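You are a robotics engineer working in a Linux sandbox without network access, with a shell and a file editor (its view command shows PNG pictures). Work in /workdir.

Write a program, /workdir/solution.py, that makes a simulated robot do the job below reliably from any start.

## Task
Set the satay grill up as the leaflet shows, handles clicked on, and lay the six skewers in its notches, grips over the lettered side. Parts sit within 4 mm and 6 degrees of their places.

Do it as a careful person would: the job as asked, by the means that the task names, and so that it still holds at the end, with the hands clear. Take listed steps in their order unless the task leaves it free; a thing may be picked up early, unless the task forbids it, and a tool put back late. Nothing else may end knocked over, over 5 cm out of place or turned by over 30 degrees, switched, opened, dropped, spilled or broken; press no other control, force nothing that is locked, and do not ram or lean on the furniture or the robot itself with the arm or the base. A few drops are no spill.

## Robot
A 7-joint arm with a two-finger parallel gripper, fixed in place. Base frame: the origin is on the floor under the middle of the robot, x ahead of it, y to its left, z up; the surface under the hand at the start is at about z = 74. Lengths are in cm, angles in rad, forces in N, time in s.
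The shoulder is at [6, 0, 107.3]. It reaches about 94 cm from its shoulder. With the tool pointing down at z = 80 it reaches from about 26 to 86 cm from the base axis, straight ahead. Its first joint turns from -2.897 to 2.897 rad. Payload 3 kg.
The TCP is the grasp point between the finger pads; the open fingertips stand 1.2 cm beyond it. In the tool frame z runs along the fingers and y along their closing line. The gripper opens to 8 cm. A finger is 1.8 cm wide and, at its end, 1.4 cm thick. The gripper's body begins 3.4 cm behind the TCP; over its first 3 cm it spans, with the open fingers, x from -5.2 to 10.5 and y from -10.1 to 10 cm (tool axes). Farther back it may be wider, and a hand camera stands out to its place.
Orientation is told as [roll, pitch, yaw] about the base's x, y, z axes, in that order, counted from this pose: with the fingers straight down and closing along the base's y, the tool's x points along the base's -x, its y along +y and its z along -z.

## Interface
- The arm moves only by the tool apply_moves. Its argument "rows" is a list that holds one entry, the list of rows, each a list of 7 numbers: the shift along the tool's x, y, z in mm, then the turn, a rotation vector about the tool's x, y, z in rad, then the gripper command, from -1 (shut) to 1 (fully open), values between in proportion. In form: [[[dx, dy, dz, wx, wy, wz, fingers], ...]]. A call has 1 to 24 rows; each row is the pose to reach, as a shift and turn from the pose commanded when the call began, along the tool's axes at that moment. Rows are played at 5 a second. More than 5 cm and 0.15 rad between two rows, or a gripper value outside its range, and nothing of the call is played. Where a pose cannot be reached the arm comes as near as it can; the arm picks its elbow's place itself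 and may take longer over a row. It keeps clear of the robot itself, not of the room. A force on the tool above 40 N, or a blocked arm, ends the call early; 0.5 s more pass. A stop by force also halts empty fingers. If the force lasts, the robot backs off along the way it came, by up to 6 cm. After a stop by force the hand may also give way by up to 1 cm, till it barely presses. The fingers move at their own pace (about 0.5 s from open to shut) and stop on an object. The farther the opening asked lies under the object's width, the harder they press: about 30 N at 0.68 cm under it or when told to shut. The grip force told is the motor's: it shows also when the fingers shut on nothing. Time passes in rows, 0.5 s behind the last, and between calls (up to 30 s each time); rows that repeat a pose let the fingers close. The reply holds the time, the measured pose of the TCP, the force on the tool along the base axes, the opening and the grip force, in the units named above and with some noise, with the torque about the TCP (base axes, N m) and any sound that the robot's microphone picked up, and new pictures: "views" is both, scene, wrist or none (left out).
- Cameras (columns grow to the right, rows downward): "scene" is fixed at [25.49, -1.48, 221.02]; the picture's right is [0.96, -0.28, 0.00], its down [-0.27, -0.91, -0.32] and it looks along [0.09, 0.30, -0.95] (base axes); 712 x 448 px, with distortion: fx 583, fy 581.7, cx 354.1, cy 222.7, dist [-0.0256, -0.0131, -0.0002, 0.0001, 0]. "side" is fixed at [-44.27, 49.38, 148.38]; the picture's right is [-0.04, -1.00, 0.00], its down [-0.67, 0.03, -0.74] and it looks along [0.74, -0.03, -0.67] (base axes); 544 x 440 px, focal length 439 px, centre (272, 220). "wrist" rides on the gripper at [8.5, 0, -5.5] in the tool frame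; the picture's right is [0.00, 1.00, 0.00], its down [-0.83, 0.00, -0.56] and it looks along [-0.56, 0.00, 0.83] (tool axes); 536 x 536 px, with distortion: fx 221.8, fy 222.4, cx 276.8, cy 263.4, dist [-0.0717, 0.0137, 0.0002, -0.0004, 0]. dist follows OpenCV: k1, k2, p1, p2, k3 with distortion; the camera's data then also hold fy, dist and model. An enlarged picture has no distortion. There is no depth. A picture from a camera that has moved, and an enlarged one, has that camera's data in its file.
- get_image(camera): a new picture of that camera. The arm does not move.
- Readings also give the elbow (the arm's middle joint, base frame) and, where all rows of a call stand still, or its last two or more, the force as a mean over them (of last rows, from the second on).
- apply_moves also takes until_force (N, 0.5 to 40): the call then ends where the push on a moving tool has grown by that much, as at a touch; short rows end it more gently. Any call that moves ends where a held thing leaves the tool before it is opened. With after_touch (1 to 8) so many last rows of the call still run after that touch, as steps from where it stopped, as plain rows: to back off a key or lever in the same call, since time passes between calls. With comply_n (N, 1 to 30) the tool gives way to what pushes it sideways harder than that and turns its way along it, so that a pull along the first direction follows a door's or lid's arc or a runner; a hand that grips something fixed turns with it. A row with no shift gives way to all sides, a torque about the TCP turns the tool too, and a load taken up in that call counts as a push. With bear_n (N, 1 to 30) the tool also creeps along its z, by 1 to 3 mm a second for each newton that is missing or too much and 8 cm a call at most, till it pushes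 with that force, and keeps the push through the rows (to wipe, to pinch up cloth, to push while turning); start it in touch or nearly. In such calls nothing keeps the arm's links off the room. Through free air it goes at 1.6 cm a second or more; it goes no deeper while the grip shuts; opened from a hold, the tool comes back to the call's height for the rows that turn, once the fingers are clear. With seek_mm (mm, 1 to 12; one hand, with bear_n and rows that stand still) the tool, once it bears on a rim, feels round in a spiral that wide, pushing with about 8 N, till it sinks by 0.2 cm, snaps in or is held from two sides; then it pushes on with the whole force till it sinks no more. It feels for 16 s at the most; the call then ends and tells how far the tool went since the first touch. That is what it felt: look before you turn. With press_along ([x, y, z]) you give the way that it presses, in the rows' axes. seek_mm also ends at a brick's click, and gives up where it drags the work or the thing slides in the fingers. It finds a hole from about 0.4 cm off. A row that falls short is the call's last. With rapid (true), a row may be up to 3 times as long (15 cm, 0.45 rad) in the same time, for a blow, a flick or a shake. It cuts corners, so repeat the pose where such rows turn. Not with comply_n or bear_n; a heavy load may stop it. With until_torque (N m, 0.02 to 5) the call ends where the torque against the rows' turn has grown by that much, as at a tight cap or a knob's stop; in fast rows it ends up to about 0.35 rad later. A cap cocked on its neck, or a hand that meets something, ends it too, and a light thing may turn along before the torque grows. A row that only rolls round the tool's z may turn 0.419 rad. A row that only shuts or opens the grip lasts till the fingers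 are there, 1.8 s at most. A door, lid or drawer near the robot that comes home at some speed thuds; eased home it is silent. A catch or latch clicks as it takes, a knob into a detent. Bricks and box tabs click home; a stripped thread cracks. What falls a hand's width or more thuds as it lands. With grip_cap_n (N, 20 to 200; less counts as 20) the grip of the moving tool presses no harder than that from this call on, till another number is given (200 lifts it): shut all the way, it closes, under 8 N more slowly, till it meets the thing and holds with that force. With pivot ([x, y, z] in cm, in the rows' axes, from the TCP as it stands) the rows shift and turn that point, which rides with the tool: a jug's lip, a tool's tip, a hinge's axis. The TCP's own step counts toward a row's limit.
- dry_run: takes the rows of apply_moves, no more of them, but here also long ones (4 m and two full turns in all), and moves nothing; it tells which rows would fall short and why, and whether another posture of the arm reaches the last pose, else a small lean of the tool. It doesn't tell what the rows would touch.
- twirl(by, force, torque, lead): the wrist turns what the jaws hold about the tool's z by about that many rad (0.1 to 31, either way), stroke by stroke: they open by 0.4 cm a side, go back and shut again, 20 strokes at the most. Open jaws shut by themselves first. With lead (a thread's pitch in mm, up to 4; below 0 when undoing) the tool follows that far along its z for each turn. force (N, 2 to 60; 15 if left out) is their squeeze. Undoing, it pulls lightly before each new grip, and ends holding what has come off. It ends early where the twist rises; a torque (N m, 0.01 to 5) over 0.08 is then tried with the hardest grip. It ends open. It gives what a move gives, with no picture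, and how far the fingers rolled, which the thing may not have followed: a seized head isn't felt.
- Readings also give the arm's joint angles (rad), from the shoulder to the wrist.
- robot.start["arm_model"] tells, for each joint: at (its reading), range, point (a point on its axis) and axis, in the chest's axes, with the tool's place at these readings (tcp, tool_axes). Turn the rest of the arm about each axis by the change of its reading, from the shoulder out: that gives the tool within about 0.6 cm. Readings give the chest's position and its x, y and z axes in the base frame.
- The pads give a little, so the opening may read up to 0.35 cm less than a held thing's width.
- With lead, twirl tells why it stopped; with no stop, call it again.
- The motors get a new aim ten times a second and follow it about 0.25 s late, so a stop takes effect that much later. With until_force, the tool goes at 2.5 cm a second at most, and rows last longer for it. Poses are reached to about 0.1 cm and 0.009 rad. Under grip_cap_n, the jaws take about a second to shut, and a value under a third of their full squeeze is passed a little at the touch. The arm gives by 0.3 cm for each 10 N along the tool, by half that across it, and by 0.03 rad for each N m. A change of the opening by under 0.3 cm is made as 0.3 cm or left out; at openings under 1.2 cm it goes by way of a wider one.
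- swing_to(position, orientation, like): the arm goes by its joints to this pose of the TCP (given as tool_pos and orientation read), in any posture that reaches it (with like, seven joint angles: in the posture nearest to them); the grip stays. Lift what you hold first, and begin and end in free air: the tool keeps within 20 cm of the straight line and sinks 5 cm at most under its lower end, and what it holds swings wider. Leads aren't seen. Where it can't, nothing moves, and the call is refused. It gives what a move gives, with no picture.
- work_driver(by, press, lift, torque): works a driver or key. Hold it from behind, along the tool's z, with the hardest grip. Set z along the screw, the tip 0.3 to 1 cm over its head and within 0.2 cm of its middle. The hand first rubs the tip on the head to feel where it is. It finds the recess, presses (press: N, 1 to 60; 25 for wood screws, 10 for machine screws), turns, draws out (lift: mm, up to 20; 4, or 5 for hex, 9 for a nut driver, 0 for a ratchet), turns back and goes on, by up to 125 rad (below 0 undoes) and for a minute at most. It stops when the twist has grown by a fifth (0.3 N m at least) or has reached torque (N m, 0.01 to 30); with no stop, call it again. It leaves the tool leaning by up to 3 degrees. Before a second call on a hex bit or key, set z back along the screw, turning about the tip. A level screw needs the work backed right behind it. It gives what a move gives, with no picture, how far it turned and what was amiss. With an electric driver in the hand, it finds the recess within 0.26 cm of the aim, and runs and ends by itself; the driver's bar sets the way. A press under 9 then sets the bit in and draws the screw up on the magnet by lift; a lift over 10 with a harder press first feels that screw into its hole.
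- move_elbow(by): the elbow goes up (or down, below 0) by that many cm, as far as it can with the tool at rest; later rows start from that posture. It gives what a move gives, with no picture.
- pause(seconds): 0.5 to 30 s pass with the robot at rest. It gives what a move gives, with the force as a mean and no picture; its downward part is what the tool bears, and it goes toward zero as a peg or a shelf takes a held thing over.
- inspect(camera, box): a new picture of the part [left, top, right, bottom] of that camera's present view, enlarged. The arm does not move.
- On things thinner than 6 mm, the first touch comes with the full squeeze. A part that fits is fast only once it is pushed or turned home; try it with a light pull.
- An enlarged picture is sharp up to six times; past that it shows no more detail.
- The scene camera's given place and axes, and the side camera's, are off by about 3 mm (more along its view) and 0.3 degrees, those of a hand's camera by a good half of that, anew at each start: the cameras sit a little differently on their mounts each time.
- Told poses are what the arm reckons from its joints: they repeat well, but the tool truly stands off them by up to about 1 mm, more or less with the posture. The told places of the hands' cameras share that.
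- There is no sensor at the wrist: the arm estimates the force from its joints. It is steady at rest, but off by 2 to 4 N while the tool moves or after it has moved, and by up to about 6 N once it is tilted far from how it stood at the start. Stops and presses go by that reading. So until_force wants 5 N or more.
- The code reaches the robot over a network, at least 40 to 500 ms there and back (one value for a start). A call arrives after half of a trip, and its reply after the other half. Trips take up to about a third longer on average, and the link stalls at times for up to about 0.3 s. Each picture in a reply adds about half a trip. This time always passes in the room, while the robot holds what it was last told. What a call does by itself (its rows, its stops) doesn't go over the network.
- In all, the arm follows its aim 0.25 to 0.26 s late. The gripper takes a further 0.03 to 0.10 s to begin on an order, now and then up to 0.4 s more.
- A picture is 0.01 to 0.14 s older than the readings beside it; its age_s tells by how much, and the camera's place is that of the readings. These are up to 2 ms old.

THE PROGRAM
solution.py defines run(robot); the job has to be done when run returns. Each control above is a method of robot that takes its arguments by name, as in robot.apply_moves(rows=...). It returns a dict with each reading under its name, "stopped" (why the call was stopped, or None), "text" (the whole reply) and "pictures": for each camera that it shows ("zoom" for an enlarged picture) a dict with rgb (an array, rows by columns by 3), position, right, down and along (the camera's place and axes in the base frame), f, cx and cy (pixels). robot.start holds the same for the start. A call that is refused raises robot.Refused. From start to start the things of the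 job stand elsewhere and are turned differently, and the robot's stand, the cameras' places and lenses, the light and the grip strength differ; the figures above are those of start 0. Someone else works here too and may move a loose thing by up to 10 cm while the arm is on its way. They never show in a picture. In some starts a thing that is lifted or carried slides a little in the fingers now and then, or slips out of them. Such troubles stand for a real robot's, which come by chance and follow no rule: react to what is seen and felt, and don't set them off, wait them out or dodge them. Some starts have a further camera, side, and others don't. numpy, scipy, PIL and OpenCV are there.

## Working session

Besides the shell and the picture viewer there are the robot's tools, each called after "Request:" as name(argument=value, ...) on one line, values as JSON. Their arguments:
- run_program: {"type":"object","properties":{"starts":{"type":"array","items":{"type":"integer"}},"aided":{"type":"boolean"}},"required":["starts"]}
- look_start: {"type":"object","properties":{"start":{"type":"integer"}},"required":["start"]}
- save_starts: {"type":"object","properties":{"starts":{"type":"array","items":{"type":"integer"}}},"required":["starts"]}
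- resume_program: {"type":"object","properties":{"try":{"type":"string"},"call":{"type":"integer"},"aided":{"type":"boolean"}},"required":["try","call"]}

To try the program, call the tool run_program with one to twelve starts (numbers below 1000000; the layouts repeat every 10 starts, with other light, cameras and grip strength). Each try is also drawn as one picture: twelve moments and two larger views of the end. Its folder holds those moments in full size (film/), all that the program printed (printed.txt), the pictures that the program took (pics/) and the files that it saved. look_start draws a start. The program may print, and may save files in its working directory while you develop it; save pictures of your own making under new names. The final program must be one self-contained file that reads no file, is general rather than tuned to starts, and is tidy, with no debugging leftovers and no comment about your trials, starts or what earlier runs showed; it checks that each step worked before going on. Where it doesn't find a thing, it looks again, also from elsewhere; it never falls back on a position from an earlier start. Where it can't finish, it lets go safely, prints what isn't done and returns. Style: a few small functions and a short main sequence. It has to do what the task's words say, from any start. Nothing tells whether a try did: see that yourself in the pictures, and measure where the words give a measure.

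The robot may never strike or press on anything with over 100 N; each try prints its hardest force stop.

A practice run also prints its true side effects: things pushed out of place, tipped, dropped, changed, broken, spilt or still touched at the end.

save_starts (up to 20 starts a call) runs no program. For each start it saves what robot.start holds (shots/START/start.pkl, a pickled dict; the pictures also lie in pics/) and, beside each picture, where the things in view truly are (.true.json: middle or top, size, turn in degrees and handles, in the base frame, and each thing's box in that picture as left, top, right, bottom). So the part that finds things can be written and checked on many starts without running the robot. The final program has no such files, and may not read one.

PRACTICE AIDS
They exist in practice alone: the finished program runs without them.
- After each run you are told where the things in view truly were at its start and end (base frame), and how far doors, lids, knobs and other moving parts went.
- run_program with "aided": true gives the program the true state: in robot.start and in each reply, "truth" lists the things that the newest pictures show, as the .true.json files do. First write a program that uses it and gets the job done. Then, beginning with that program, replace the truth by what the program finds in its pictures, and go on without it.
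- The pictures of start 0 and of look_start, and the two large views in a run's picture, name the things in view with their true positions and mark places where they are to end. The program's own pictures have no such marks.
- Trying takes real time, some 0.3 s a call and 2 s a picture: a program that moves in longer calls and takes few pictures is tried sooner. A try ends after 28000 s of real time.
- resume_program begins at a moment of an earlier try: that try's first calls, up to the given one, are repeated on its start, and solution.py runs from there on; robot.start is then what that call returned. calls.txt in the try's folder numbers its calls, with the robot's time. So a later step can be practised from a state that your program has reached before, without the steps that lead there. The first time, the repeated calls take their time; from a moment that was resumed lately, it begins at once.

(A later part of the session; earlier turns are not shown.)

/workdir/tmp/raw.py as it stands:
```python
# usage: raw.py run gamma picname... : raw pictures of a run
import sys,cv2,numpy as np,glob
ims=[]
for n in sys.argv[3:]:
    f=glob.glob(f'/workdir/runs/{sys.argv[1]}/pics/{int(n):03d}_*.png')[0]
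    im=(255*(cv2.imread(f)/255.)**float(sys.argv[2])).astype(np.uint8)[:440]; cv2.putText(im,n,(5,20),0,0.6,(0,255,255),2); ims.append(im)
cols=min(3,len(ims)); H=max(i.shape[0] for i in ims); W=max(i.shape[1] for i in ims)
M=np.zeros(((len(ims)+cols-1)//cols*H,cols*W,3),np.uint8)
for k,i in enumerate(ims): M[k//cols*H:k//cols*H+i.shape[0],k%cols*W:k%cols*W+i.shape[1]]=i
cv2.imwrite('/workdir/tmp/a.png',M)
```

Request:
resume_program(try="068_start319", call=387, aided=true)

```text
start 319: the program ran to its end; ended at 1161 s after 101 calls; force stops 0; side effects: none; picture: runs/070_start319/film.png
truly, at the start (base frame, cm): grill firebox middle [39.6, 45.7, 79.1], turned 137.0 degrees; fire grate middle [15.9, 58.4, 76.2], turned 41.0 degrees; charcoal log middle [-11.6, 60.9, 75.7], turned 38.0 degrees; charcoal log middle [-1.9, 75.0, 75.7], turned 41.0 degrees; charcoal log middle [35.2, 78.9, 75.7], turned 78.0 degrees; charcoal log middle [17.1, 80.9, 75.7], turned -49.0 degrees; notched rail middle [23.8, 24.9, 76.3], turned -44.0 degrees; notched rail middle [26.9, 28.0, 76.3], turned -44.0 degrees; shrimp skewer middle [46.9, 5.8, 75.5], turned 45.0 degrees; vegetable skewer middle [61.2, 20.3, 75.6], turned 45.0 degrees; shrimp skewer middle [50.5, 9.4, 75.5], turned 45.0 degrees; shrimp skewer middle [54.0, 13.0, 75.5], turned 45.0 degrees; vegetable skewer middle [75.8, 29.5, 74.9], turned 101.0 degrees; shrimp skewer middle [57.6, 16.7, 75.5], turned 45.0 degrees; grill handle middle [6.2, 63.3, 75.2], turned 143.0 degrees; grill handle middle [21.5, 41.7, 75.2], turned -137.0 degrees
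truly, at the end (base frame, cm): grill firebox middle [39.6, 45.7, 79.1], turned 137.0 degrees; fire grate middle [39.7, 45.7, 80.4], turned 137.0 degrees; charcoal log middle [46.4, 39.2, 80.5], turned -43.0 degrees; charcoal log middle [32.9, 52.2, 80.5], turned 137.0 degrees; charcoal log middle [36.6, 48.4, 80.5], turned 136.0 degrees; charcoal log middle [42.3, 43.1, 80.5], turned 137.0 degrees; notched rail middle [43.9, 50.4, 84.0], turned -43.0 degrees; notched rail middle [33.2, 19.0, 74.1], turned -134.0 degrees; shrimp skewer middle [46.9, 5.8, 75.5], turned 45.0 degrees; vegetable skewer middle [61.2, 20.3, 75.6], turned 45.0 degrees; shrimp skewer middle [50.5, 9.4, 75.5], turned 45.0 degrees; shrimp skewer middle [54.0, 13.0, 75.5], turned 45.0 degrees; vegetable skewer middle [75.8, 29.5, 74.9], turned 101.0 degrees; shrimp skewer middle [57.6, 16.7, 75.5], turned 45.0 degrees; grill handle middle [51.4, 34.5, 81.7], turned -44.0 degrees; grill handle middle [27.7, 56.9, 81.7], turned -43.0 degrees
Trying again: the fallen rail did not come upright
Trying again: no fallen rail can be reached
Trying again: no fallen rail can be reached
Trying again: no fallen rail can be reached
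Trying again: no fallen rail can be reached
Trying again: no fallen rail can be reached
Trying again: no fallen rail can be reached
Trying again: no fallen rail can be reached
Trying again: no fallen rail can be reached
```

```bash
cd /workdir; d=$(ls -d runs/* | tail -1); echo $d; cut -c1-230 $d/log.txt | grep -v -E "trial|sits|finds|seen|ADOPT|refit box" | head -50; tail -5 $d/printed.txt; ls $d/pics/*wrist.png | sed 's/.*\///' | tr '\n' ' '
```

```text
runs/070_start319
[0 0s] PLAN fallen rail [14.7 46.17 74.06 136.88 -0.11 0.] grip [0. 0. 1.15 0. 0. 0.] 5.200 None
[3 742s] locate [14.74 46.13 74.06 136.94 -0.11 0.] s=0.88 n=243 fallen rail
[5 744s] locate [14.72 46.14 74.06 136.87 -0.16 0.01] s=0.91 n=230 fallen rail
[8 748s] pinch fallen rail 0.027 3.550 33.300
[12 754s] load [32.55 19.75 79.31 47.02 -0.34 15.88] s=0.92 n=154 fallen rail moved [0.05 0. 0.01 0.37 -0.13 0.01]
[13 754s] locate [25.2 26.71 74.05 136.41 -0.03 0.17] s=0.97 n=109 rail stand
[17 761s] reply stopped in row 11: the force on the tool changed by as much as was asked; the commanded pose now lies on the row's line, as far along as the tool got at [32.59 19.75 76.77 -133.82 -0.52 163.9] off [-0.09 0.03 -0.33
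[19 762s] released opening 4.250 force 0.000 [([33.1, 19.1, 74.1], -133.0, 90)]
[19 762s] prop [-9.77 0. 1.28 -90. 0. 16.]
[22 766s] opened opening 7.960 force 0.100 [([33.1, 19.1, 74.1], -133.0, 90)]
[25 771s] clamped opening 1.950 force 18.100 [([33.2, 19.0, 74.1], -134.0, 90)]
[29 774s] risen opening 2.460 force 0.000 [([33.2, 19.0, 74.1], -134.0, 90)]
[32 777s] pinched opening 0.000 force 25.600 [([33.2, 19.0, 74.1], -134.0, 90)]
[33 777s] TROUBLE the fallen rail did not come upright
[41 791s] RUMMAGED [38.24 21.24 74.99 -134.6 3.8 -14.2] s=0.51 n=1330 err=[-5.1 2.1 2.7 -0.6] tilt=90 rail
[41 791s] RUMMAGED [33.14 19.01 74.11 46.48 -0.06 3.] s=0.91 n=716 fallen rail
[41 791s] resting [33.14 19.01 74.07 46.48 0.01 0.04] s=0.91 n=720 fallen rail
[41 791s] TROUBLE no fallen rail can be reached
[48 837s] RUMMAGED [34.82 18.18 74.65 46.55 -0.02 -32.5] s=0.51 n=1310 err=[-0.5 1.7 2.4 0.6] tilt=90 rail
[48 837s] RUMMAGED [33.18 19.03 74.1 46.43 -0.04 2.02] s=0.93 n=725 fallen rail
[48 837s] resting [33.19 19.03 74.07 46.42 0.01 0.04] s=0.94 n=724 fallen rail
[48 837s] TROUBLE no fallen rail can be reached
[55 882s] RUMMAGED [34.86 18.27 74.63 46.59 0.02 -32.48] s=0.50 n=1310 err=[-0.6 1.7 2.3 0.6] tilt=90 rail
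[55 882s] RUMMAGED [33.15 19.03 74.06 46.42 0.07 2.35] s=0.92 n=725 fallen rail
[55 882s] resting [33.15 19.03 74.06 46.43 0.03 0.04] s=0.92 n=724 fallen rail
[55 882s] TROUBLE no fallen rail can be reached
[62 928s] RUMMAGED [35.15 18.56 74.65 46.67 -0.01 -32.34] s=0.52 n=1310 err=[-1. 1.7 2.4 0.7] tilt=90 rail
[62 928s] RUMMAGED [33.15 19.03 74.1 46.43 0. 2.27] s=0.93 n=723 fallen rail
[62 928s] resting [33.15 19.03 74.07 46.43 0.01 0.04] s=0.94 n=724 fallen rail
[64 963s] STRAIGHTEN [1.895, -0.476, -0.871, 2.354, -0.403, 1.143, 0.323]
[65 963s] TROUBLE no fallen rail can be reached
[72 978s] RUMMAGED [38.11 21.1 74.91 -135.15 3.38 -19.28] s=0.50 n=1338 err=[-4.9 2.1 2.6 -1.2] tilt=90 rail
[72 978s] RUMMAGED [33.16 19.03 74.09 46.41 0. 1.57] s=0.93 n=725 fallen rail
[72 978s] resting [33.16 19.03 74.06 46.41 0.01 0.03] s=0.93 n=724 fallen rail
[72 978s] TROUBLE no fallen rail can be reached
[79 1024s] RUMMAGED [34.73 18.11 74.59 46.5 0.16 -32.24] s=0.51 n=1310 err=[-0.4 1.7 2.3 0.5] tilt=90 rail
[79 1024s] RUMMAGED [33.15 19.03 74.08 46.49 -0.09 1.73] s=0.93 n=725 fallen rail
[79 1024s] resting [33.15 19.03 74.06 46.48 -0.02 0.03] s=0.93 n=724 fallen rail
[79 1024s] TROUBLE no fallen rail can be reached
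[86 1070s] RUMMAGED [33.92 17.02 74.19 46.45 0.44 17.25] s=0.50 n=1347 err=[0.9 1.9 1.9 0.4] tilt=90 rail
[86 1070s] RUMMAGED [33.15 19.01 74.08 46.43 0.03 2.24] s=0.93 n=724 fallen rail
[86 1070s] resting [33.15 19.01 74.06 46.44 0.02 0.04] s=0.93 n=724 fallen rail
[86 1070s] TROUBLE no fallen rail can be reached
[93 1116s] RUMMAGED [33.93 17.02 74.16 46.43 0.16 17.4] s=0.48 n=1350 err=[0.9 1.9 1.9 0.4] tilt=90 rail
[93 1116s] RUMMAGED [33.16 19.02 74.08 46.44 -0.11 1.73] s=0.94 n=725 fallen rail
[93 1116s] resting [33.16 19.02 74.06 46.45 -0.04 0.03] s=0.94 n=724 fallen rail
[93 1116s] TROUBLE no fallen rail can be reached
[100 1161s] RUMMAGED [33.93 17.03 74.26 46.35 -0.22 17.96] s=0.51 n=1351 err=[0.9 1.9 2. 0.3] tilt=90 rail
[100 1161s] RUMMAGED [33.17 19.04 74.08 46.44 0.07 1.54] s=0.91 n=724 fallen rail
[100 1161s] resting [33.17 19.03 74.06 46.44 0.04 0.03] s=0.92 n=724 fallen rail
Trying again: no fallen rail can be reached
Trying again: no fallen rail can be reached
Trying again: no fallen rail can be reached
Trying again: no fallen rail can be reached
Trying again: no fallen rail can be reached
434_wrist.png 438_wrist.png 441_wrist.png 448_wrist.png 449_wrist.png 462_wrist.png 469_wrist.png 474_wrist.png 476_wrist.png 478_wrist.png 482_wrist.png 484_wrist.png 486_wrist.png 490_wrist.png 492_wrist.png 494_wrist.png 498_wrist.png 500_wrist.png 502_wrist.png 509_wrist.png 511_wrist.png 513_wrist.png 516_wrist.png 519_wrist.png 521_wrist.png 524_wrist.png 526_wrist.png 528_wrist.png 532_wrist.png 534_wrist.png 536_wrist.png 539_wrist.png 541_wrist.png 543_wrist.png 
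```

```bash
cd /workdir; ls runs/070_start319/pics/*.png | sed 's/.*\///' | head -14 | tr '\n' ' '; python tmp/raw.py 070_start319 0.7 448 449 462 474 476 478; grep -n "^\[17" runs/070_start319/log.txt | cut -c150-400
```

```text
434_wrist.png 438_wrist.png 441_wrist.png 448_wrist.png 449_wrist.png 455_side.png 458_side.png 461_side.png 462_wrist.png 465_side.png 468_side.png 469_wrist.png 474_wrist.png 476_wrist.png ong as the tool got at [32.59 19.75 76.77 -133.82 -0.52 163.9] off [-0.09 0.03 -0.33 -0. 0. -0.] F [-1.6, -1.5, -2.4] q [1. 0.27 -0.3 2.74 1.12 0.4 -1.19]
```

View /workdir/tmp/a.png

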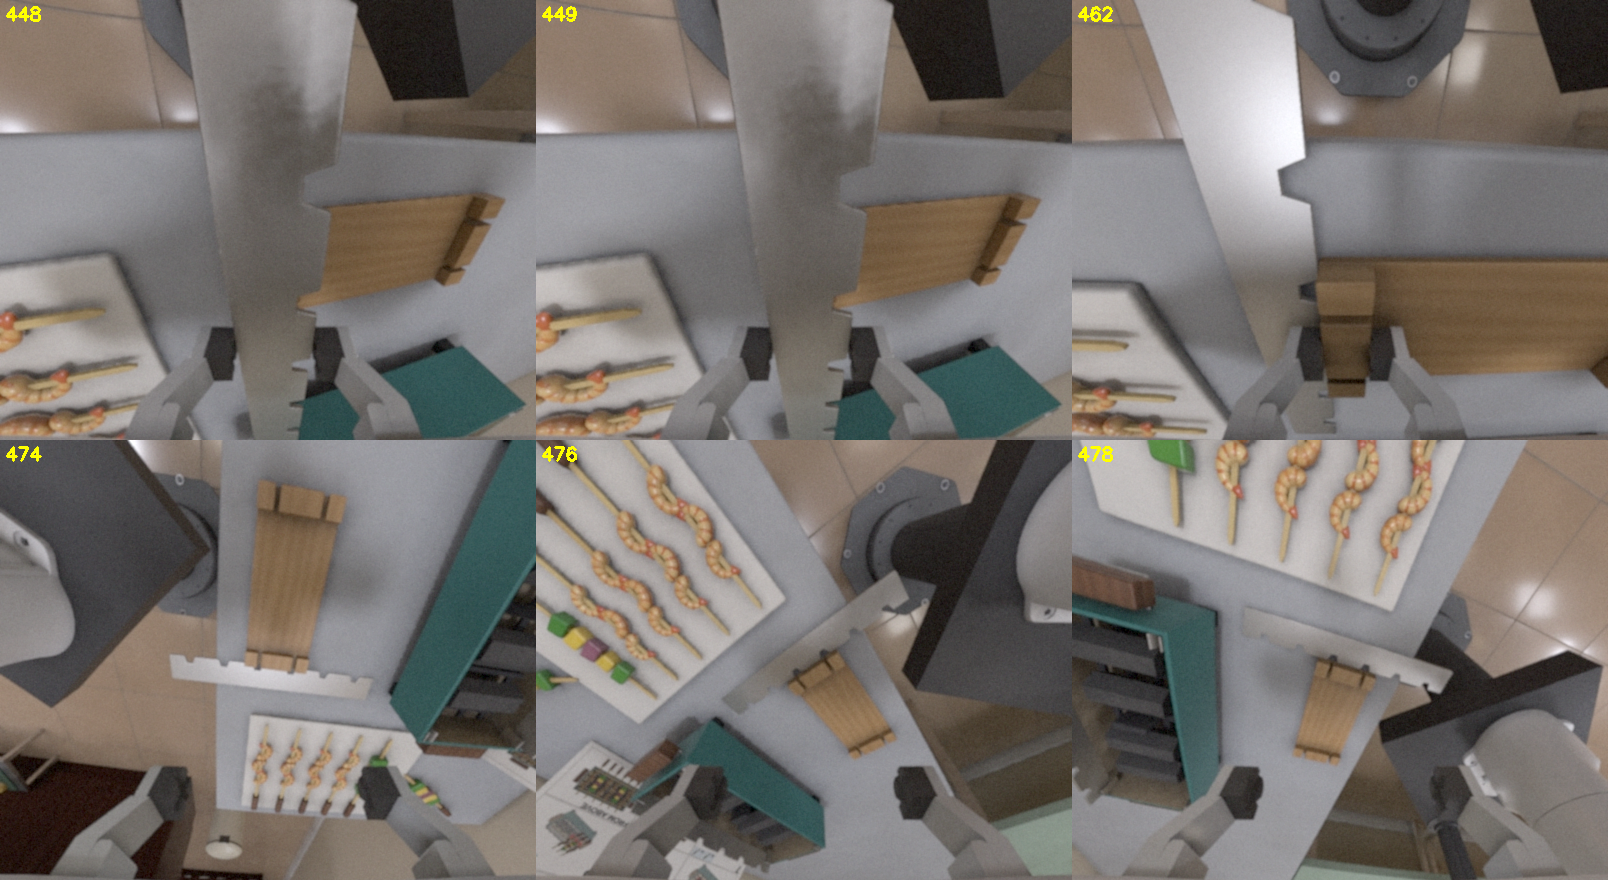

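```bash
cd /workdir; ls; ls old; ls src; wc -l src/*; cmp solution.py old/final_v2.py; diff -r src old/src_v9 | head -200
```

```text
old
pics
runs
shots
solution.py
src
start0
tmp
final_v1.py
final_v2.py
src_v1
src_v2
src_v3
src_v4
src_v5
src_v6
src_v7
src_v8
src_v9
a_geometry.py
b_parts.py
c_seeing.py
d_arm.py
e_bench.py
f_plans.py
g_job.py
  172 src/a_geometry.py
  206 src/b_parts.py
  270 src/c_seeing.py
  120 src/d_arm.py
  423 src/e_bench.py
  130 src/f_plans.py
  374 src/g_job.py
 1695 total
solution.py old/final_v2.py differ: byte 16319, line 376
diff -r src/b_parts.py old/src_v9/b_parts.py
204,206c204,206
< # A fallen rail is leant on an end of the rail stand, teeth up, and then squeezed upright against that block.
< STAND_ENDS = [pose(yaw=side * PI / 2) @ pose(x, -9) for x in (0, -2.5, 2.5) for side in SIDES]
< RAIL_PROPS = [Seat(FALLEN_RAIL, end @ pose(z=1.5, roll=slant * DEG) @ pose(0, -0.8)) for slant in (16, 9, 0) for end in STAND_ENDS]
---
> # A fallen rail is laid aslant on the edge of the rail stand's blocks, where it comes to lean with its teeth up.
> RAIL_PROPS = [Seat(FALLEN_RAIL, pose(yaw=yaw) @ pose(x, -4, 1.5, roll=slant * DEG) @ pose(0, -0.5))
>               for slant in (20, 14, 7, 0) for x in (0, -5, 5) for yaw in (0, PI)]
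diff -r src/g_job.py old/src_v9/g_job.py
270,272c270,272
< def lean_fallen_rail(bench, stand):
<     """Lean a fallen rail on an end of the stand; returns the middle of the foot of that end."""
<     props = [seat for seat in RAIL_PROPS if bench.overhang(apply(stand.pose @ seat.place, [0, -2, 0])[:2]) < 1]
---
> def fetch_fallen_rail(bench, stand, grip, goal):
>     """Lean a fallen rail on the stand and close the fingers on it as they rise; returns its goal."""
>     props = [seat for seat in RAIL_PROPS if bench.overhang(apply(stand.pose @ seat.place, [0, -3, 0])[:2]) < 0]
274c274
<     arm, hold = bench.arm, FALLEN_RAIL.hold
---
>     arm, rail = bench.arm, bench.held
280,302c280,284
<     arm.set_opening(hold.width + hold.release)
<     dev_rails(arm, 'released'); note('prop', prop)  #DEV
<     return stand.pose @ min(STAND_ENDS, key=lambda end: distance(end, prop))
< 
< 
< def fetch_fallen_rail(bench, stand, grip):
<     """Squeeze a leaning rail upright against the stand's end block, and take it with that grip."""
<     end = lean_fallen_rail(bench, stand)
<     arm, rail = bench.arm, bench.held
<     clamp, upright = end @ pose(0, 0.85, 0.68) @ level(bench.grip @ DOWN) @ DOWN, end @ pose(0, -0.15)
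<     arm.move(shifted(clamp, z=1.6), 0.5)
<     arm.set_opening(8)
<     dev_rails(arm, 'opened')  #DEV
<     lower(arm, clamp, 0.2)
<     arm.set_opening(0, grip_cap_n=20)
<     dev_rails(arm, 'clamped'); arm.look()  #DEV
<     arm.set_opening(arm.opening + 0.5)
<     arm.rise(1.6, 0.4)
<     dev_rails(arm, 'risen')  #DEV
<     rail.kind, bench.grip = RAIL, min((grip, pose(yaw=PI) @ grip), key=lambda G: norm(step_between(upright @ G, arm.tool)[3:]))
<     arm.move(upright @ bench.grip, 0.4)
<     arm.set_opening(0, grip_cap_n=RAIL.hold.force)
<     dev_rails(arm, 'pinched'); arm.look()  #DEV
---
>     arm.set_opening(FALLEN_RAIL.hold.width + FALLEN_RAIL.hold.release)
>     lower(arm, shifted(level(stand.pose @ prop), z=-0.75) @ bench.grip)
>     arm.set_opening(0)
>     note('shut', arm.opening, arm.reply['finger_force'], arm.reply['force'], arm.tool[2, 3] - stand.pose[2, 3] - 1.2)  #DEV
>     arm.rise(3, 0.125)
305c287,289
<     bench.grip, bench.taken_from = grip, (arm.tool @ inv(grip), None)
---
>     lower(arm, shifted(arm.tool, z=-3), 0.2)
>     rail.kind, bench.grip = RAIL, shifted(grip, z=arm.tool[2, 3] - stand.pose[2, 3] - grip[2, 3])
>     bench.taken_from = arm.tool @ inv(bench.grip), None
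306a291
>     return goal
313,314c298
<             grip, goal = ways[0]
<             fetch_fallen_rail(bench, *bench.loose(STAND), grip)
---
>             goal = fetch_fallen_rail(bench, *bench.loose(STAND), *ways[0])
```

```bash
cd /workdir; cp old/final_v2.py solution.py; cat src/b_parts.py src/f_plans.py
```

```text
# ---------------------------------------------------------------- the kit

# The firebox: origin on the table, x along it, the lettered side towards -y.
TABLE = 74.0
LENGTH, WIDTH, WALL, FLOOR, RIM = 14.5, 7.3, 0.4, 2.0, 10.0
TAB, PEG_TOP, PEG_X, PEG_Y = 6.45, 7.85, 16.26, 2.4
LEDGE, SLOT_FLOOR, SLOT_Y = 4.2, 8.2, 6.32
NOTCHES = 4.5 * (np.arange(6) - 2.5)
NOTCH_FLOOR = 2.7
SIDES = (-1, 1)
STAND_SLOTS = [pose(0, 2.2 * side, 0.5) for side in SIDES]
BOARD_SIZE = (12.3, 15.3, 0.8)


def firebox_shape():
    solids = []
    for side in SIDES:
        for x, y in ((LENGTH, (side * (WIDTH - WALL), side * WIDTH)), ((side * (LENGTH - WALL), side * LENGTH), WIDTH)):
            solids += [block(x, y, (RIM - 0.02, RIM), 'teal'), block(x, y, (FLOOR, RIM - 0.02), 'lining', traced=False)]
        solids += [block(LENGTH, (side * (WIDTH - 0.02), side * WIDTH), (FLOOR, RIM), 'teal'),
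                   block((side * (LENGTH - 0.02), side * LENGTH), WIDTH, (FLOOR, RIM), 'teal'),
                   block((side * LENGTH, side * 17.5), 3.5, (TAB - 0.3, TAB), 'steel', traced=False)]
        solids += [block((side * 12.7, side * (LENGTH - WALL)), (end * 5.8, end * (WIDTH - WALL)), (7.7, RIM + 0.2),
                         'steel', traced=False) for end in SIDES]
    return Shape(solids + [block(LENGTH, WIDTH, (FLOOR, FLOOR + 1), 'lining', traced=False)], 0.8)


def grate_shape():
    bars = [block((x - 0.35, x + 0.35), 13.8, (0, 0.6), 'black', 0.05) for x in (-5.0, -1.67, 1.67, 5.0)]
    ribs = [block(5.4, (y - half, y + half), (0, 1.35), 'black', 0.1)
            for y, half in ((-11.9, 0.3), (-6.6, 0.3), (0, 0.55), (6.6, 0.3), (11.9, 0.3))]
    return Shape(bars + ribs + [block(2.0, 0.5, (1.0, 4.5), 'black', 0.2)], 0.7)


def rail_shape():
    solids = [block(13.95, 0.15, (0, NOTCH_FLOOR), 'steel')]
    for left, right in zip(np.r_[-14.67, NOTCHES], np.r_[NOTCHES, 14.67]):
        tooth = [(max(left + 0.4, -13.95), NOTCH_FLOOR), (left + 0.72, 3.6), (right - 0.72, 3.6),
                 (min(right - 0.4, 13.95), NOTCH_FLOOR)]
        solids += [prism(tooth, 1, 0.15, 'steel'), block((left + 0.72, right - 0.72), 0.15, (3.59, 3.6), 'steel')]
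    return Shape(solids + [block((x - 0.4, x + 0.4), 0.15, (2.69, NOTCH_FLOOR), 'steel') for x in NOTCHES])


def fallen_rail_shape():
    """The rail lying flat, its teeth towards +y."""
    return Shape([Solid(apply(pose(0, -1.8, 0.15, roll=-PI / 2), solid.corners), 'sheet') for solid in rail_shape().solids])


def skewer_shape(food_width, food_height):
    """Origin on the stick in the middle of the food, x towards the tip."""
    point = [(8.4, -0.28), (8.4, 0.28), (9.2, 0.1), (9.2, -0.1)]
    return Shape([block((-13.88, -9.25), 0.68, 0.58, 'brown', 0.25), block((-9.25, 8.4), 0.28, 0.1, 'bamboo'),
                  prism(point, 2, 0.1, 'bamboo'), block(5.15, food_width / 2, food_height / 2, 'food', traced=False)], 0.3)


@lru_cache(64)
def hand_shape(opening):
    """The hand in the tool's frame."""
    solids = [prism([(-2.0, -3.4), (2.0, -3.4), (2.7, -10.6), (-2.7, -10.6)], 1, 10.2, 'white'),
              block((-5.2, -2.0), 1.7, (-8.2, -4.5), 'white'),
              prism([(9.4, -4.6), (10.9, -6.6), (9.0, -8.0), (7.6, -6.0)], 1, 1.6, 'camera'),
              block(4.6, (-9.2, 9.2), (-14.5, -10.6), 'white')]
    for side in SIDES:
        inner, outer = side * opening / 2, side * (opening / 2 + 1.4)
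        shank = [(inner + side * 0.8, -0.55), (outer, -0.55), (outer + side * 1.1, -2.3),
                 (outer + side * 1.1, -3.4), (inner + side * 0.8, -3.4)]
        solids += [block(0.9, (inner, outer), (-0.55, 1.2), 'black'), prism(shank, 0, 1.05, 'white')]
    for solid in solids:
        solid.traced = False
    return Shape(solids)


def leaflet_shape():
    """The leaning sheet and the wall behind it; origin under the sheet's lower edge."""
    return Shape([prism([(0, 0), (14.9, 25.7), (16, 25.7), (16, 0)], 0, 21, 'paper'),
                  block(70, (16, 30), (0, 27), 'paper', traced=False)], 1.5)


def log_shape():
    return Shape([prism([(1.95 * np.cos(a), 1.7 + 1.95 * np.sin(a)) for a in np.arange(6) * PI / 3], 0, 4.25, 'charcoal')], 0.3)


def handle_shape():
    return Shape([block(4.13, 1.1, (0, 1.35), 'brown'), block(4.13, 1.1, (1.3, 2.4), 'brown', 0.25)], 0.25)


def stand_shape():
    return Shape([block(9, 4, (0, 0.5), 'wood'), *(block((side * 7, side * 9), 4, (0, 1.5), 'wood') for side in SIDES)])


@dataclass(frozen=True)
class Patch:
    """Seen from above at height z, the material fills the rectangles inside and is absent from those outside."""
    material: str
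    z: float
    inside: tuple
    outside: tuple


def ring(x, y, width):
    """Four rectangles round one of half widths x and y."""
    return (*(((side * x, side * (x + width)), y) for side in SIDES),
            *((x + width, (side * y, side * (y + width))) for side in SIDES))


def stripes(places, half_width, y):
    return tuple(((x - half_width, x + half_width), y) for x in places)


def leaflet_patches():
    """Three rows of drawings and the title."""
    rows = [Patch('ink', 1.73 * y, stripes((-13.6, 0, 13.6), 3, (y - 0.8, y + 0.8)),
                  stripes((-19.9, -6.8, 6.8, 19.9), 1, (y - 1, y + 1))) for y in (2.35, 6.5, 10.8)]
    return rows + [Patch('ink', 24.3, stripes([-11.5], 8.5, (13.7, 14.4)), stripes([9.5], 9.5, (13.7, 14.4)))]


def skewer_patches(food):
    return [Patch('brown', 1.6, stripes([-11.6], 2.2, 0.5), (((-14, -9.2), (1.1, 1.9)), ((-14, -9.2), (-1.9, -1.1)))),
            Patch('food', 1.8, ((5, 1.2),), ((8, (2.0, 2.6)), (8, (-2.6, -2.0)), *stripes((-6.4, 6.4), 0.6, 2))),
            Patch(food, 1.8, stripes((-3.75, 3.75), 1.25, 1.2), ())]


@dataclass(frozen=True)
class Hold:
    """How a part is pinched: its width and top there, the fingertips' height, and the choices of place and angle.

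    The fingers open by `release` to let it go; `ledges` are further places (x, z) where it may be pressed on.
    They close to `shut`, with at most `force` newtons.
    """
    width: float
    top: float
    tips: float
    along: tuple = (0.0,)
    pitches: tuple = (0.0,)
    yaws: tuple = (0.0, PI)
    release: float = 1.2
    ledges: tuple = ()
    shut: float = 0.0
    force: float = 200.0


@dataclass(eq=False)
class Kind:
    """A kind of thing; it looks the same again after a turn by `period`, and its origin rests `rest` above its support."""
    name: str
    count: int
    shape: Shape
    patches: list
    hold: Hold = None
    period: float = PI
    rest: float = 0.0


SKEWER_HOLD = Hold(1.4, 0.58, -0.55, (-11.0, -10.2, -12.6), (0.0, 15 * DEG, -15 * DEG, 30 * DEG),
                   ledges=((-7.2, 0.1), (7.2, 0.1)), shut=1.03, force=20.0)
FIREBOX = Kind('firebox', 1, firebox_shape(), [Patch('wood', RIM, ((13.8, 6.6),), ring(14.4, 7.2, 1.2))])
LEAFLET = Kind('leaflet', 1, leaflet_shape(), leaflet_patches(), period=2 * PI)
BOARD = Kind('board', 1, Shape([block(*BOARD_SIZE[:2], (0, BOARD_SIZE[2]), 'white')], 0.8),
             [Patch('white', 0.8, ring(10.8, 13.8, 1.2), ring(12.7, 15.7, 1.2))])
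STAND = Kind('rail stand', 1, stand_shape(), [Patch('wood', 0.8, ((8.7, 3.7),), ring(9.7, 4.7, 1.5))],
             Hold(2.0, 1.5, 0.7, (8.0, -8.0), yaws=(PI / 2, -PI / 2)))
HANDLE = Kind('handle', 2, handle_shape(), [Patch('brown', 1.3, ((4.0, 1.0),), ring(4.8, 1.9, 1.0))],
              Hold(2.2, 2.4, 1.2, (0.0, -2.0, 2.0), release=0.3, ledges=((-3.5, 2.4), (3.5, 2.4))))
GRATE = Kind('grate', 1, grate_shape(),
             [Patch('black', 0.5, stripes((-5.0, -1.67, 1.67, 5.0), 0.35, 13.5), stripes((-6.7, -3.33, 0, 3.33, 6.7), 0.5, 13.5))],
             Hold(1.0, 4.5, 2.8, pitches=(0.0, 15 * DEG)))
LOG = Kind('log', 4, log_shape(), [Patch('black', 1.8, ((4.0, 1.6),), ring(4.9, 2.5, 0.8))],
           Hold(3.9, 3.4, 1.2, (0.0, -3.3, 3.3), release=0.3))
RAIL = Kind('rail', 2, rail_shape(), [], Hold(0.3, 3.6, 2.3))
FALLEN_RAIL = Kind('fallen rail', 0, fallen_rail_shape(), [], Hold(3.6, 0.3, -0.05, release=0.7), 2 * PI)
SHRIMP = Kind('shrimp skewer', 4, skewer_shape(3.3, 1.4), skewer_patches('orange'), SKEWER_HOLD, 2 * PI, 0.7)
VEGETABLE = Kind('vegetable skewer', 2, skewer_shape(2.9, 1.7), skewer_patches('green'), SKEWER_HOLD, 2 * PI, 0.8)


@dataclass(eq=False)
class Seat:
    """A place in the firebox; its part goes in by the poses in `way` and is let go `drop` above it.

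    The part counts as seated when the share `proof` of its outline is seen no more than `play` off.
    """
    kind: Kind
    place: np.ndarray
    drop: float = 0.05
    play: float = 0.26
    proof: float = 0.4
    way: tuple = ()


def skewer_seats(*notches):
    return [Seat(VEGETABLE if i % 3 == 1 else SHRIMP, pose(NOTCHES[i], 0, SLOT_FLOOR + NOTCH_FLOOR + 0.15, PI / 2), play=0.2)
            for i in notches]


HANDLE_SEATS = [Seat(HANDLE, pose(side * PEG_X, 0, TAB, PI / 2), RIM + 0.12 - TAB - HANDLE.hold.tips) for side in SIDES]
GRATE_SEATS = [Seat(GRATE, pose(0, 0, LEDGE, PI / 2))]
LOG_SEATS = [Seat(LOG, pose(side * x, 0, LEDGE + 0.6, PI / 2), drop) for x, drop in ((9.33, 0.05), (3.85, 1.1)) for side in SIDES]
END_FIRST = (*(pose(x, 0, z, pitch=3.5 * DEG) for x, z in ((-0.45, 3.4), (-0.45, 1.85), (0.25, 1.85))), pose(0.15, 0, 1.2))
RAIL_SEATS = [Seat(RAIL, pose(0, side * SLOT_Y, SLOT_FLOOR), play=0.6, proof=0.5, way=END_FIRST) for side in SIDES]
SKEWER_SEATS = skewer_seats(1, 0, 2, 4, 3, 5)
SEATS = HANDLE_SEATS + GRATE_SEATS + LOG_SEATS + RAIL_SEATS + SKEWER_SEATS

# A fallen rail is leant on an end of the rail stand, teeth up, and then squeezed upright against that block.
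STAND_ENDS = [pose(yaw=side * PI / 2) @ pose(x, -9) for x in (0, -2.5, 2.5) for side in SIDES]
RAIL_PROPS = [Seat(FALLEN_RAIL, end @ pose(z=1.5, roll=slant * DEG) @ pose(0, -0.8)) for slant in (16, 9, 0) for end in STAND_ENDS]


# ---------------------------------------------------------------- planning

@dataclass
class Plan:
    """Where the tool meets a thing, in the thing's frame; then it is to be slid by `shift` or put at `goal`."""
    thing: Thing
    grip: np.ndarray
    opening: float
    goal: np.ndarray = None
    shift: np.ndarray = None

    @property
    def tool(self):
        return self.thing.pose @ self.grip


def grips(kind):
    """The tool's poses for pinching a part, in the part's frame, the best first."""
    hold = kind.hold
    return [tool_at(x, 0, hold.tips + FINGERTIP * np.cos(pitch) + 0.9 * abs(np.sin(pitch)), yaw, pitch)
            for pitch in hold.pitches for x in hold.along for yaw in hold.yaws]


def presses(kind):
    """The tool's poses for pressing on top of a part, in the part's frame, the best first."""
    spots = [*((x, kind.hold.top) for x in kind.hold.along), *kind.hold.ledges]
    return [tips_at(x, 0, z, yaw, pitch * DEG)
            for pitch in (0, 15, -15, 25, 35, 45) for x, z in spots for yaw in np.arange(24) * PI / 12]


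def ways_in(bench, holder, seats):
    """The pairs of grip and goal (in the holder's frame) with which the hand can fill one of the seats."""
    ways = []
    for seat in seats:
        kind, opening = seat.kind, seat.kind.hold.width + seat.kind.hold.release
        ground = bench.ground(*(thing for thing in bench.things if thing.kind is kind))
        goals = [seat.place @ pose(yaw=yaw) for yaw in np.arange(0, 2 * PI, kind.period)]
        ways += [(grip, goal) for grip in grips(kind) for goal in goals
                 if bench.is_free(shifted(holder.pose @ goal @ grip, z=seat.drop), opening, ground, 0)]
    if not ways:
        raise Trouble('the place for the next part is out of reach')
    return ways


def plan_grasp(bench, thing, ways, ground, shift=(0, 0), rooms=(1.6, 0.8, 0.35)):
    """The best grasp of a thing as it would lie after a shift, away from where the hand has bumped; None if there is none."""
    for room, (grip, goal) in itertools.product(rooms, ways):
        T, opening = shifted(thing.pose @ grip, *shift), thing.kind.hold.width + room
        if all(distance(T, bump) > 1.8 for bump in bench.bumps) and bench.is_free(T, opening, ground, 0.2 * (room > 0.5)):
            return Plan(thing, grip, opening, goal)
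    return None


def slides(bench, parts, ways, ground, obstacles):
    """Free shifts along the table after which the parts can be grasped with room to spare, the shortest first."""
    skin = np.vstack([apply(thing.pose, thing.kind.shape.skin) for thing in {*parts, parts[0].holder or parts[0]}])
    middle = skin.mean(axis=0)[:2]
    skin = skin[obstacles.height(skin, 0.2) < skin[:, 2] + 1]
    step, overhang = max(obstacles.overlap(skin, 0.2) + 0.1, 0.4), max(bench.overhang(middle) + 0.5, -2)
    found = []
    for bearing in np.arange(36) * PI / 18:
        graspable = 0
        for length in range(1, 35):
            shift = length * np.array([np.cos(bearing), np.sin(bearing)])
            if obstacles.overlap(skin + [*shift, 0], 0.2) > step or bench.overhang(middle + shift) > overhang:
                break
            graspable = graspable + 1 if all(plan_grasp(bench, part, ways, ground, shift, [1.6]) for part in parts) else 0
            if graspable == 3:
                found.append(shift)
                break
    return sorted(found, key=norm)


def plan_slide(bench, thing, shifts, ground):
    """The first of the shifts that the hand can follow: the stand is held by an end block, the rest pressed on top."""
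    opening = STAND.hold.width + 1.6 if thing.kind is STAND else 0.0
    holds = [grip for grip in (grips(STAND) if opening else presses(thing.kind)) if bench.is_free(thing.pose @ grip, opening, ground)]
    for shift, grip in itertools.product(shifts, holds):
        shares = np.linspace(1, 0, int(norm(shift)) + 2)
        if all(bench.is_free(shifted(thing.pose @ grip, *share * shift), opening, ground) for share in shares):
            return Plan(thing, grip, opening, shift=shift)
    return None


def plan_fetch(bench, kind, ways):
    """A grasp of a part in one of these ways; failing that, a slide that brings one within grasp."""
    parts = sorted(bench.loose(kind), key=lambda part: (not part.was_lost, bench.arm.polar(pose(*part.grip_point))[1]))
    parts = [part for part in parts if bench.over_box(part)] or parts
    for part in parts:
        if plan := plan_grasp(bench, part, ways, bench.ground(part)):
            return plan
    pushable = [thing for thing in bench.things if thing.kind.hold and thing.kind is not STAND and not thing.holder]
    for pushed in ([], pushable):
        for part in parts:
            mover = part.holder or part
            cargo = [other for other in parts if (other.holder or other) is mover]
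            ground, obstacles = bench.ground(mover, *cargo), bench.ground(mover, *cargo, *pushed, ceiling=5.5)
            if plan := plan_slide(bench, mover, slides(bench, cargo, ways, ground, obstacles), ground):
                return plan
    bench.bumps.clear()
    for part in parts:
        if part.was_lost and not part.holder:
            bench.forget(part)
    raise Trouble(f'no {kind.name} can be reached' if parts else f'no {kind.name} was found')


def way_out(bench, part):
    """The lengthwise shift that frees a part which lies partly under the firebox; zero for any other."""
    skin, cover = apply(part.pose, part.kind.shape.skin), Ground(bench.centre, [bench.box])
    if skin[:, 2].min() < bench.centre[2] + FLOOR and cover.overlap(skin, 0.7) > 3:
        for shift in np.outer(sorted(range(-16, 17), key=abs), level(part.pose)[:3, 0]):
            if cover.overlap(skin + shift, 1.5) < 3:
                return shift[:2]
    return np.zeros(2)


def clear_spot(bench):
    """The nearest pose on the table for the held part that is within easy reach and has room all round, else the one it had."""
    arm, ground, grip = bench.arm, bench.ground(), bench.grip
    bearings = arm.polar(bench.box.pose)[0] + np.arange(-1.3, 1.3, 0.04)
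    tools = [arm.from_polar(bearing, radius, bench.centre[2] + grip[2, 3], twist)
             for bearing in bearings for radius in range(36, 62, 2) for twist in (0, PI / 2)]
    tools = sorted((T for T in tools if bench.overhang(T[:2, 3]) < -5), key=lambda T: distance(T, arm.tool))
    for room, T in itertools.product((8, 6, 5), tools):
        if ground.height(T[:3, 3], room) < bench.centre[2] + 0.1 and all(
                bench.is_free(T @ pose(0, side * room), 6, ground) for side in SIDES):
            return T @ inv(grip)
    return bench.taken_from[0]
```

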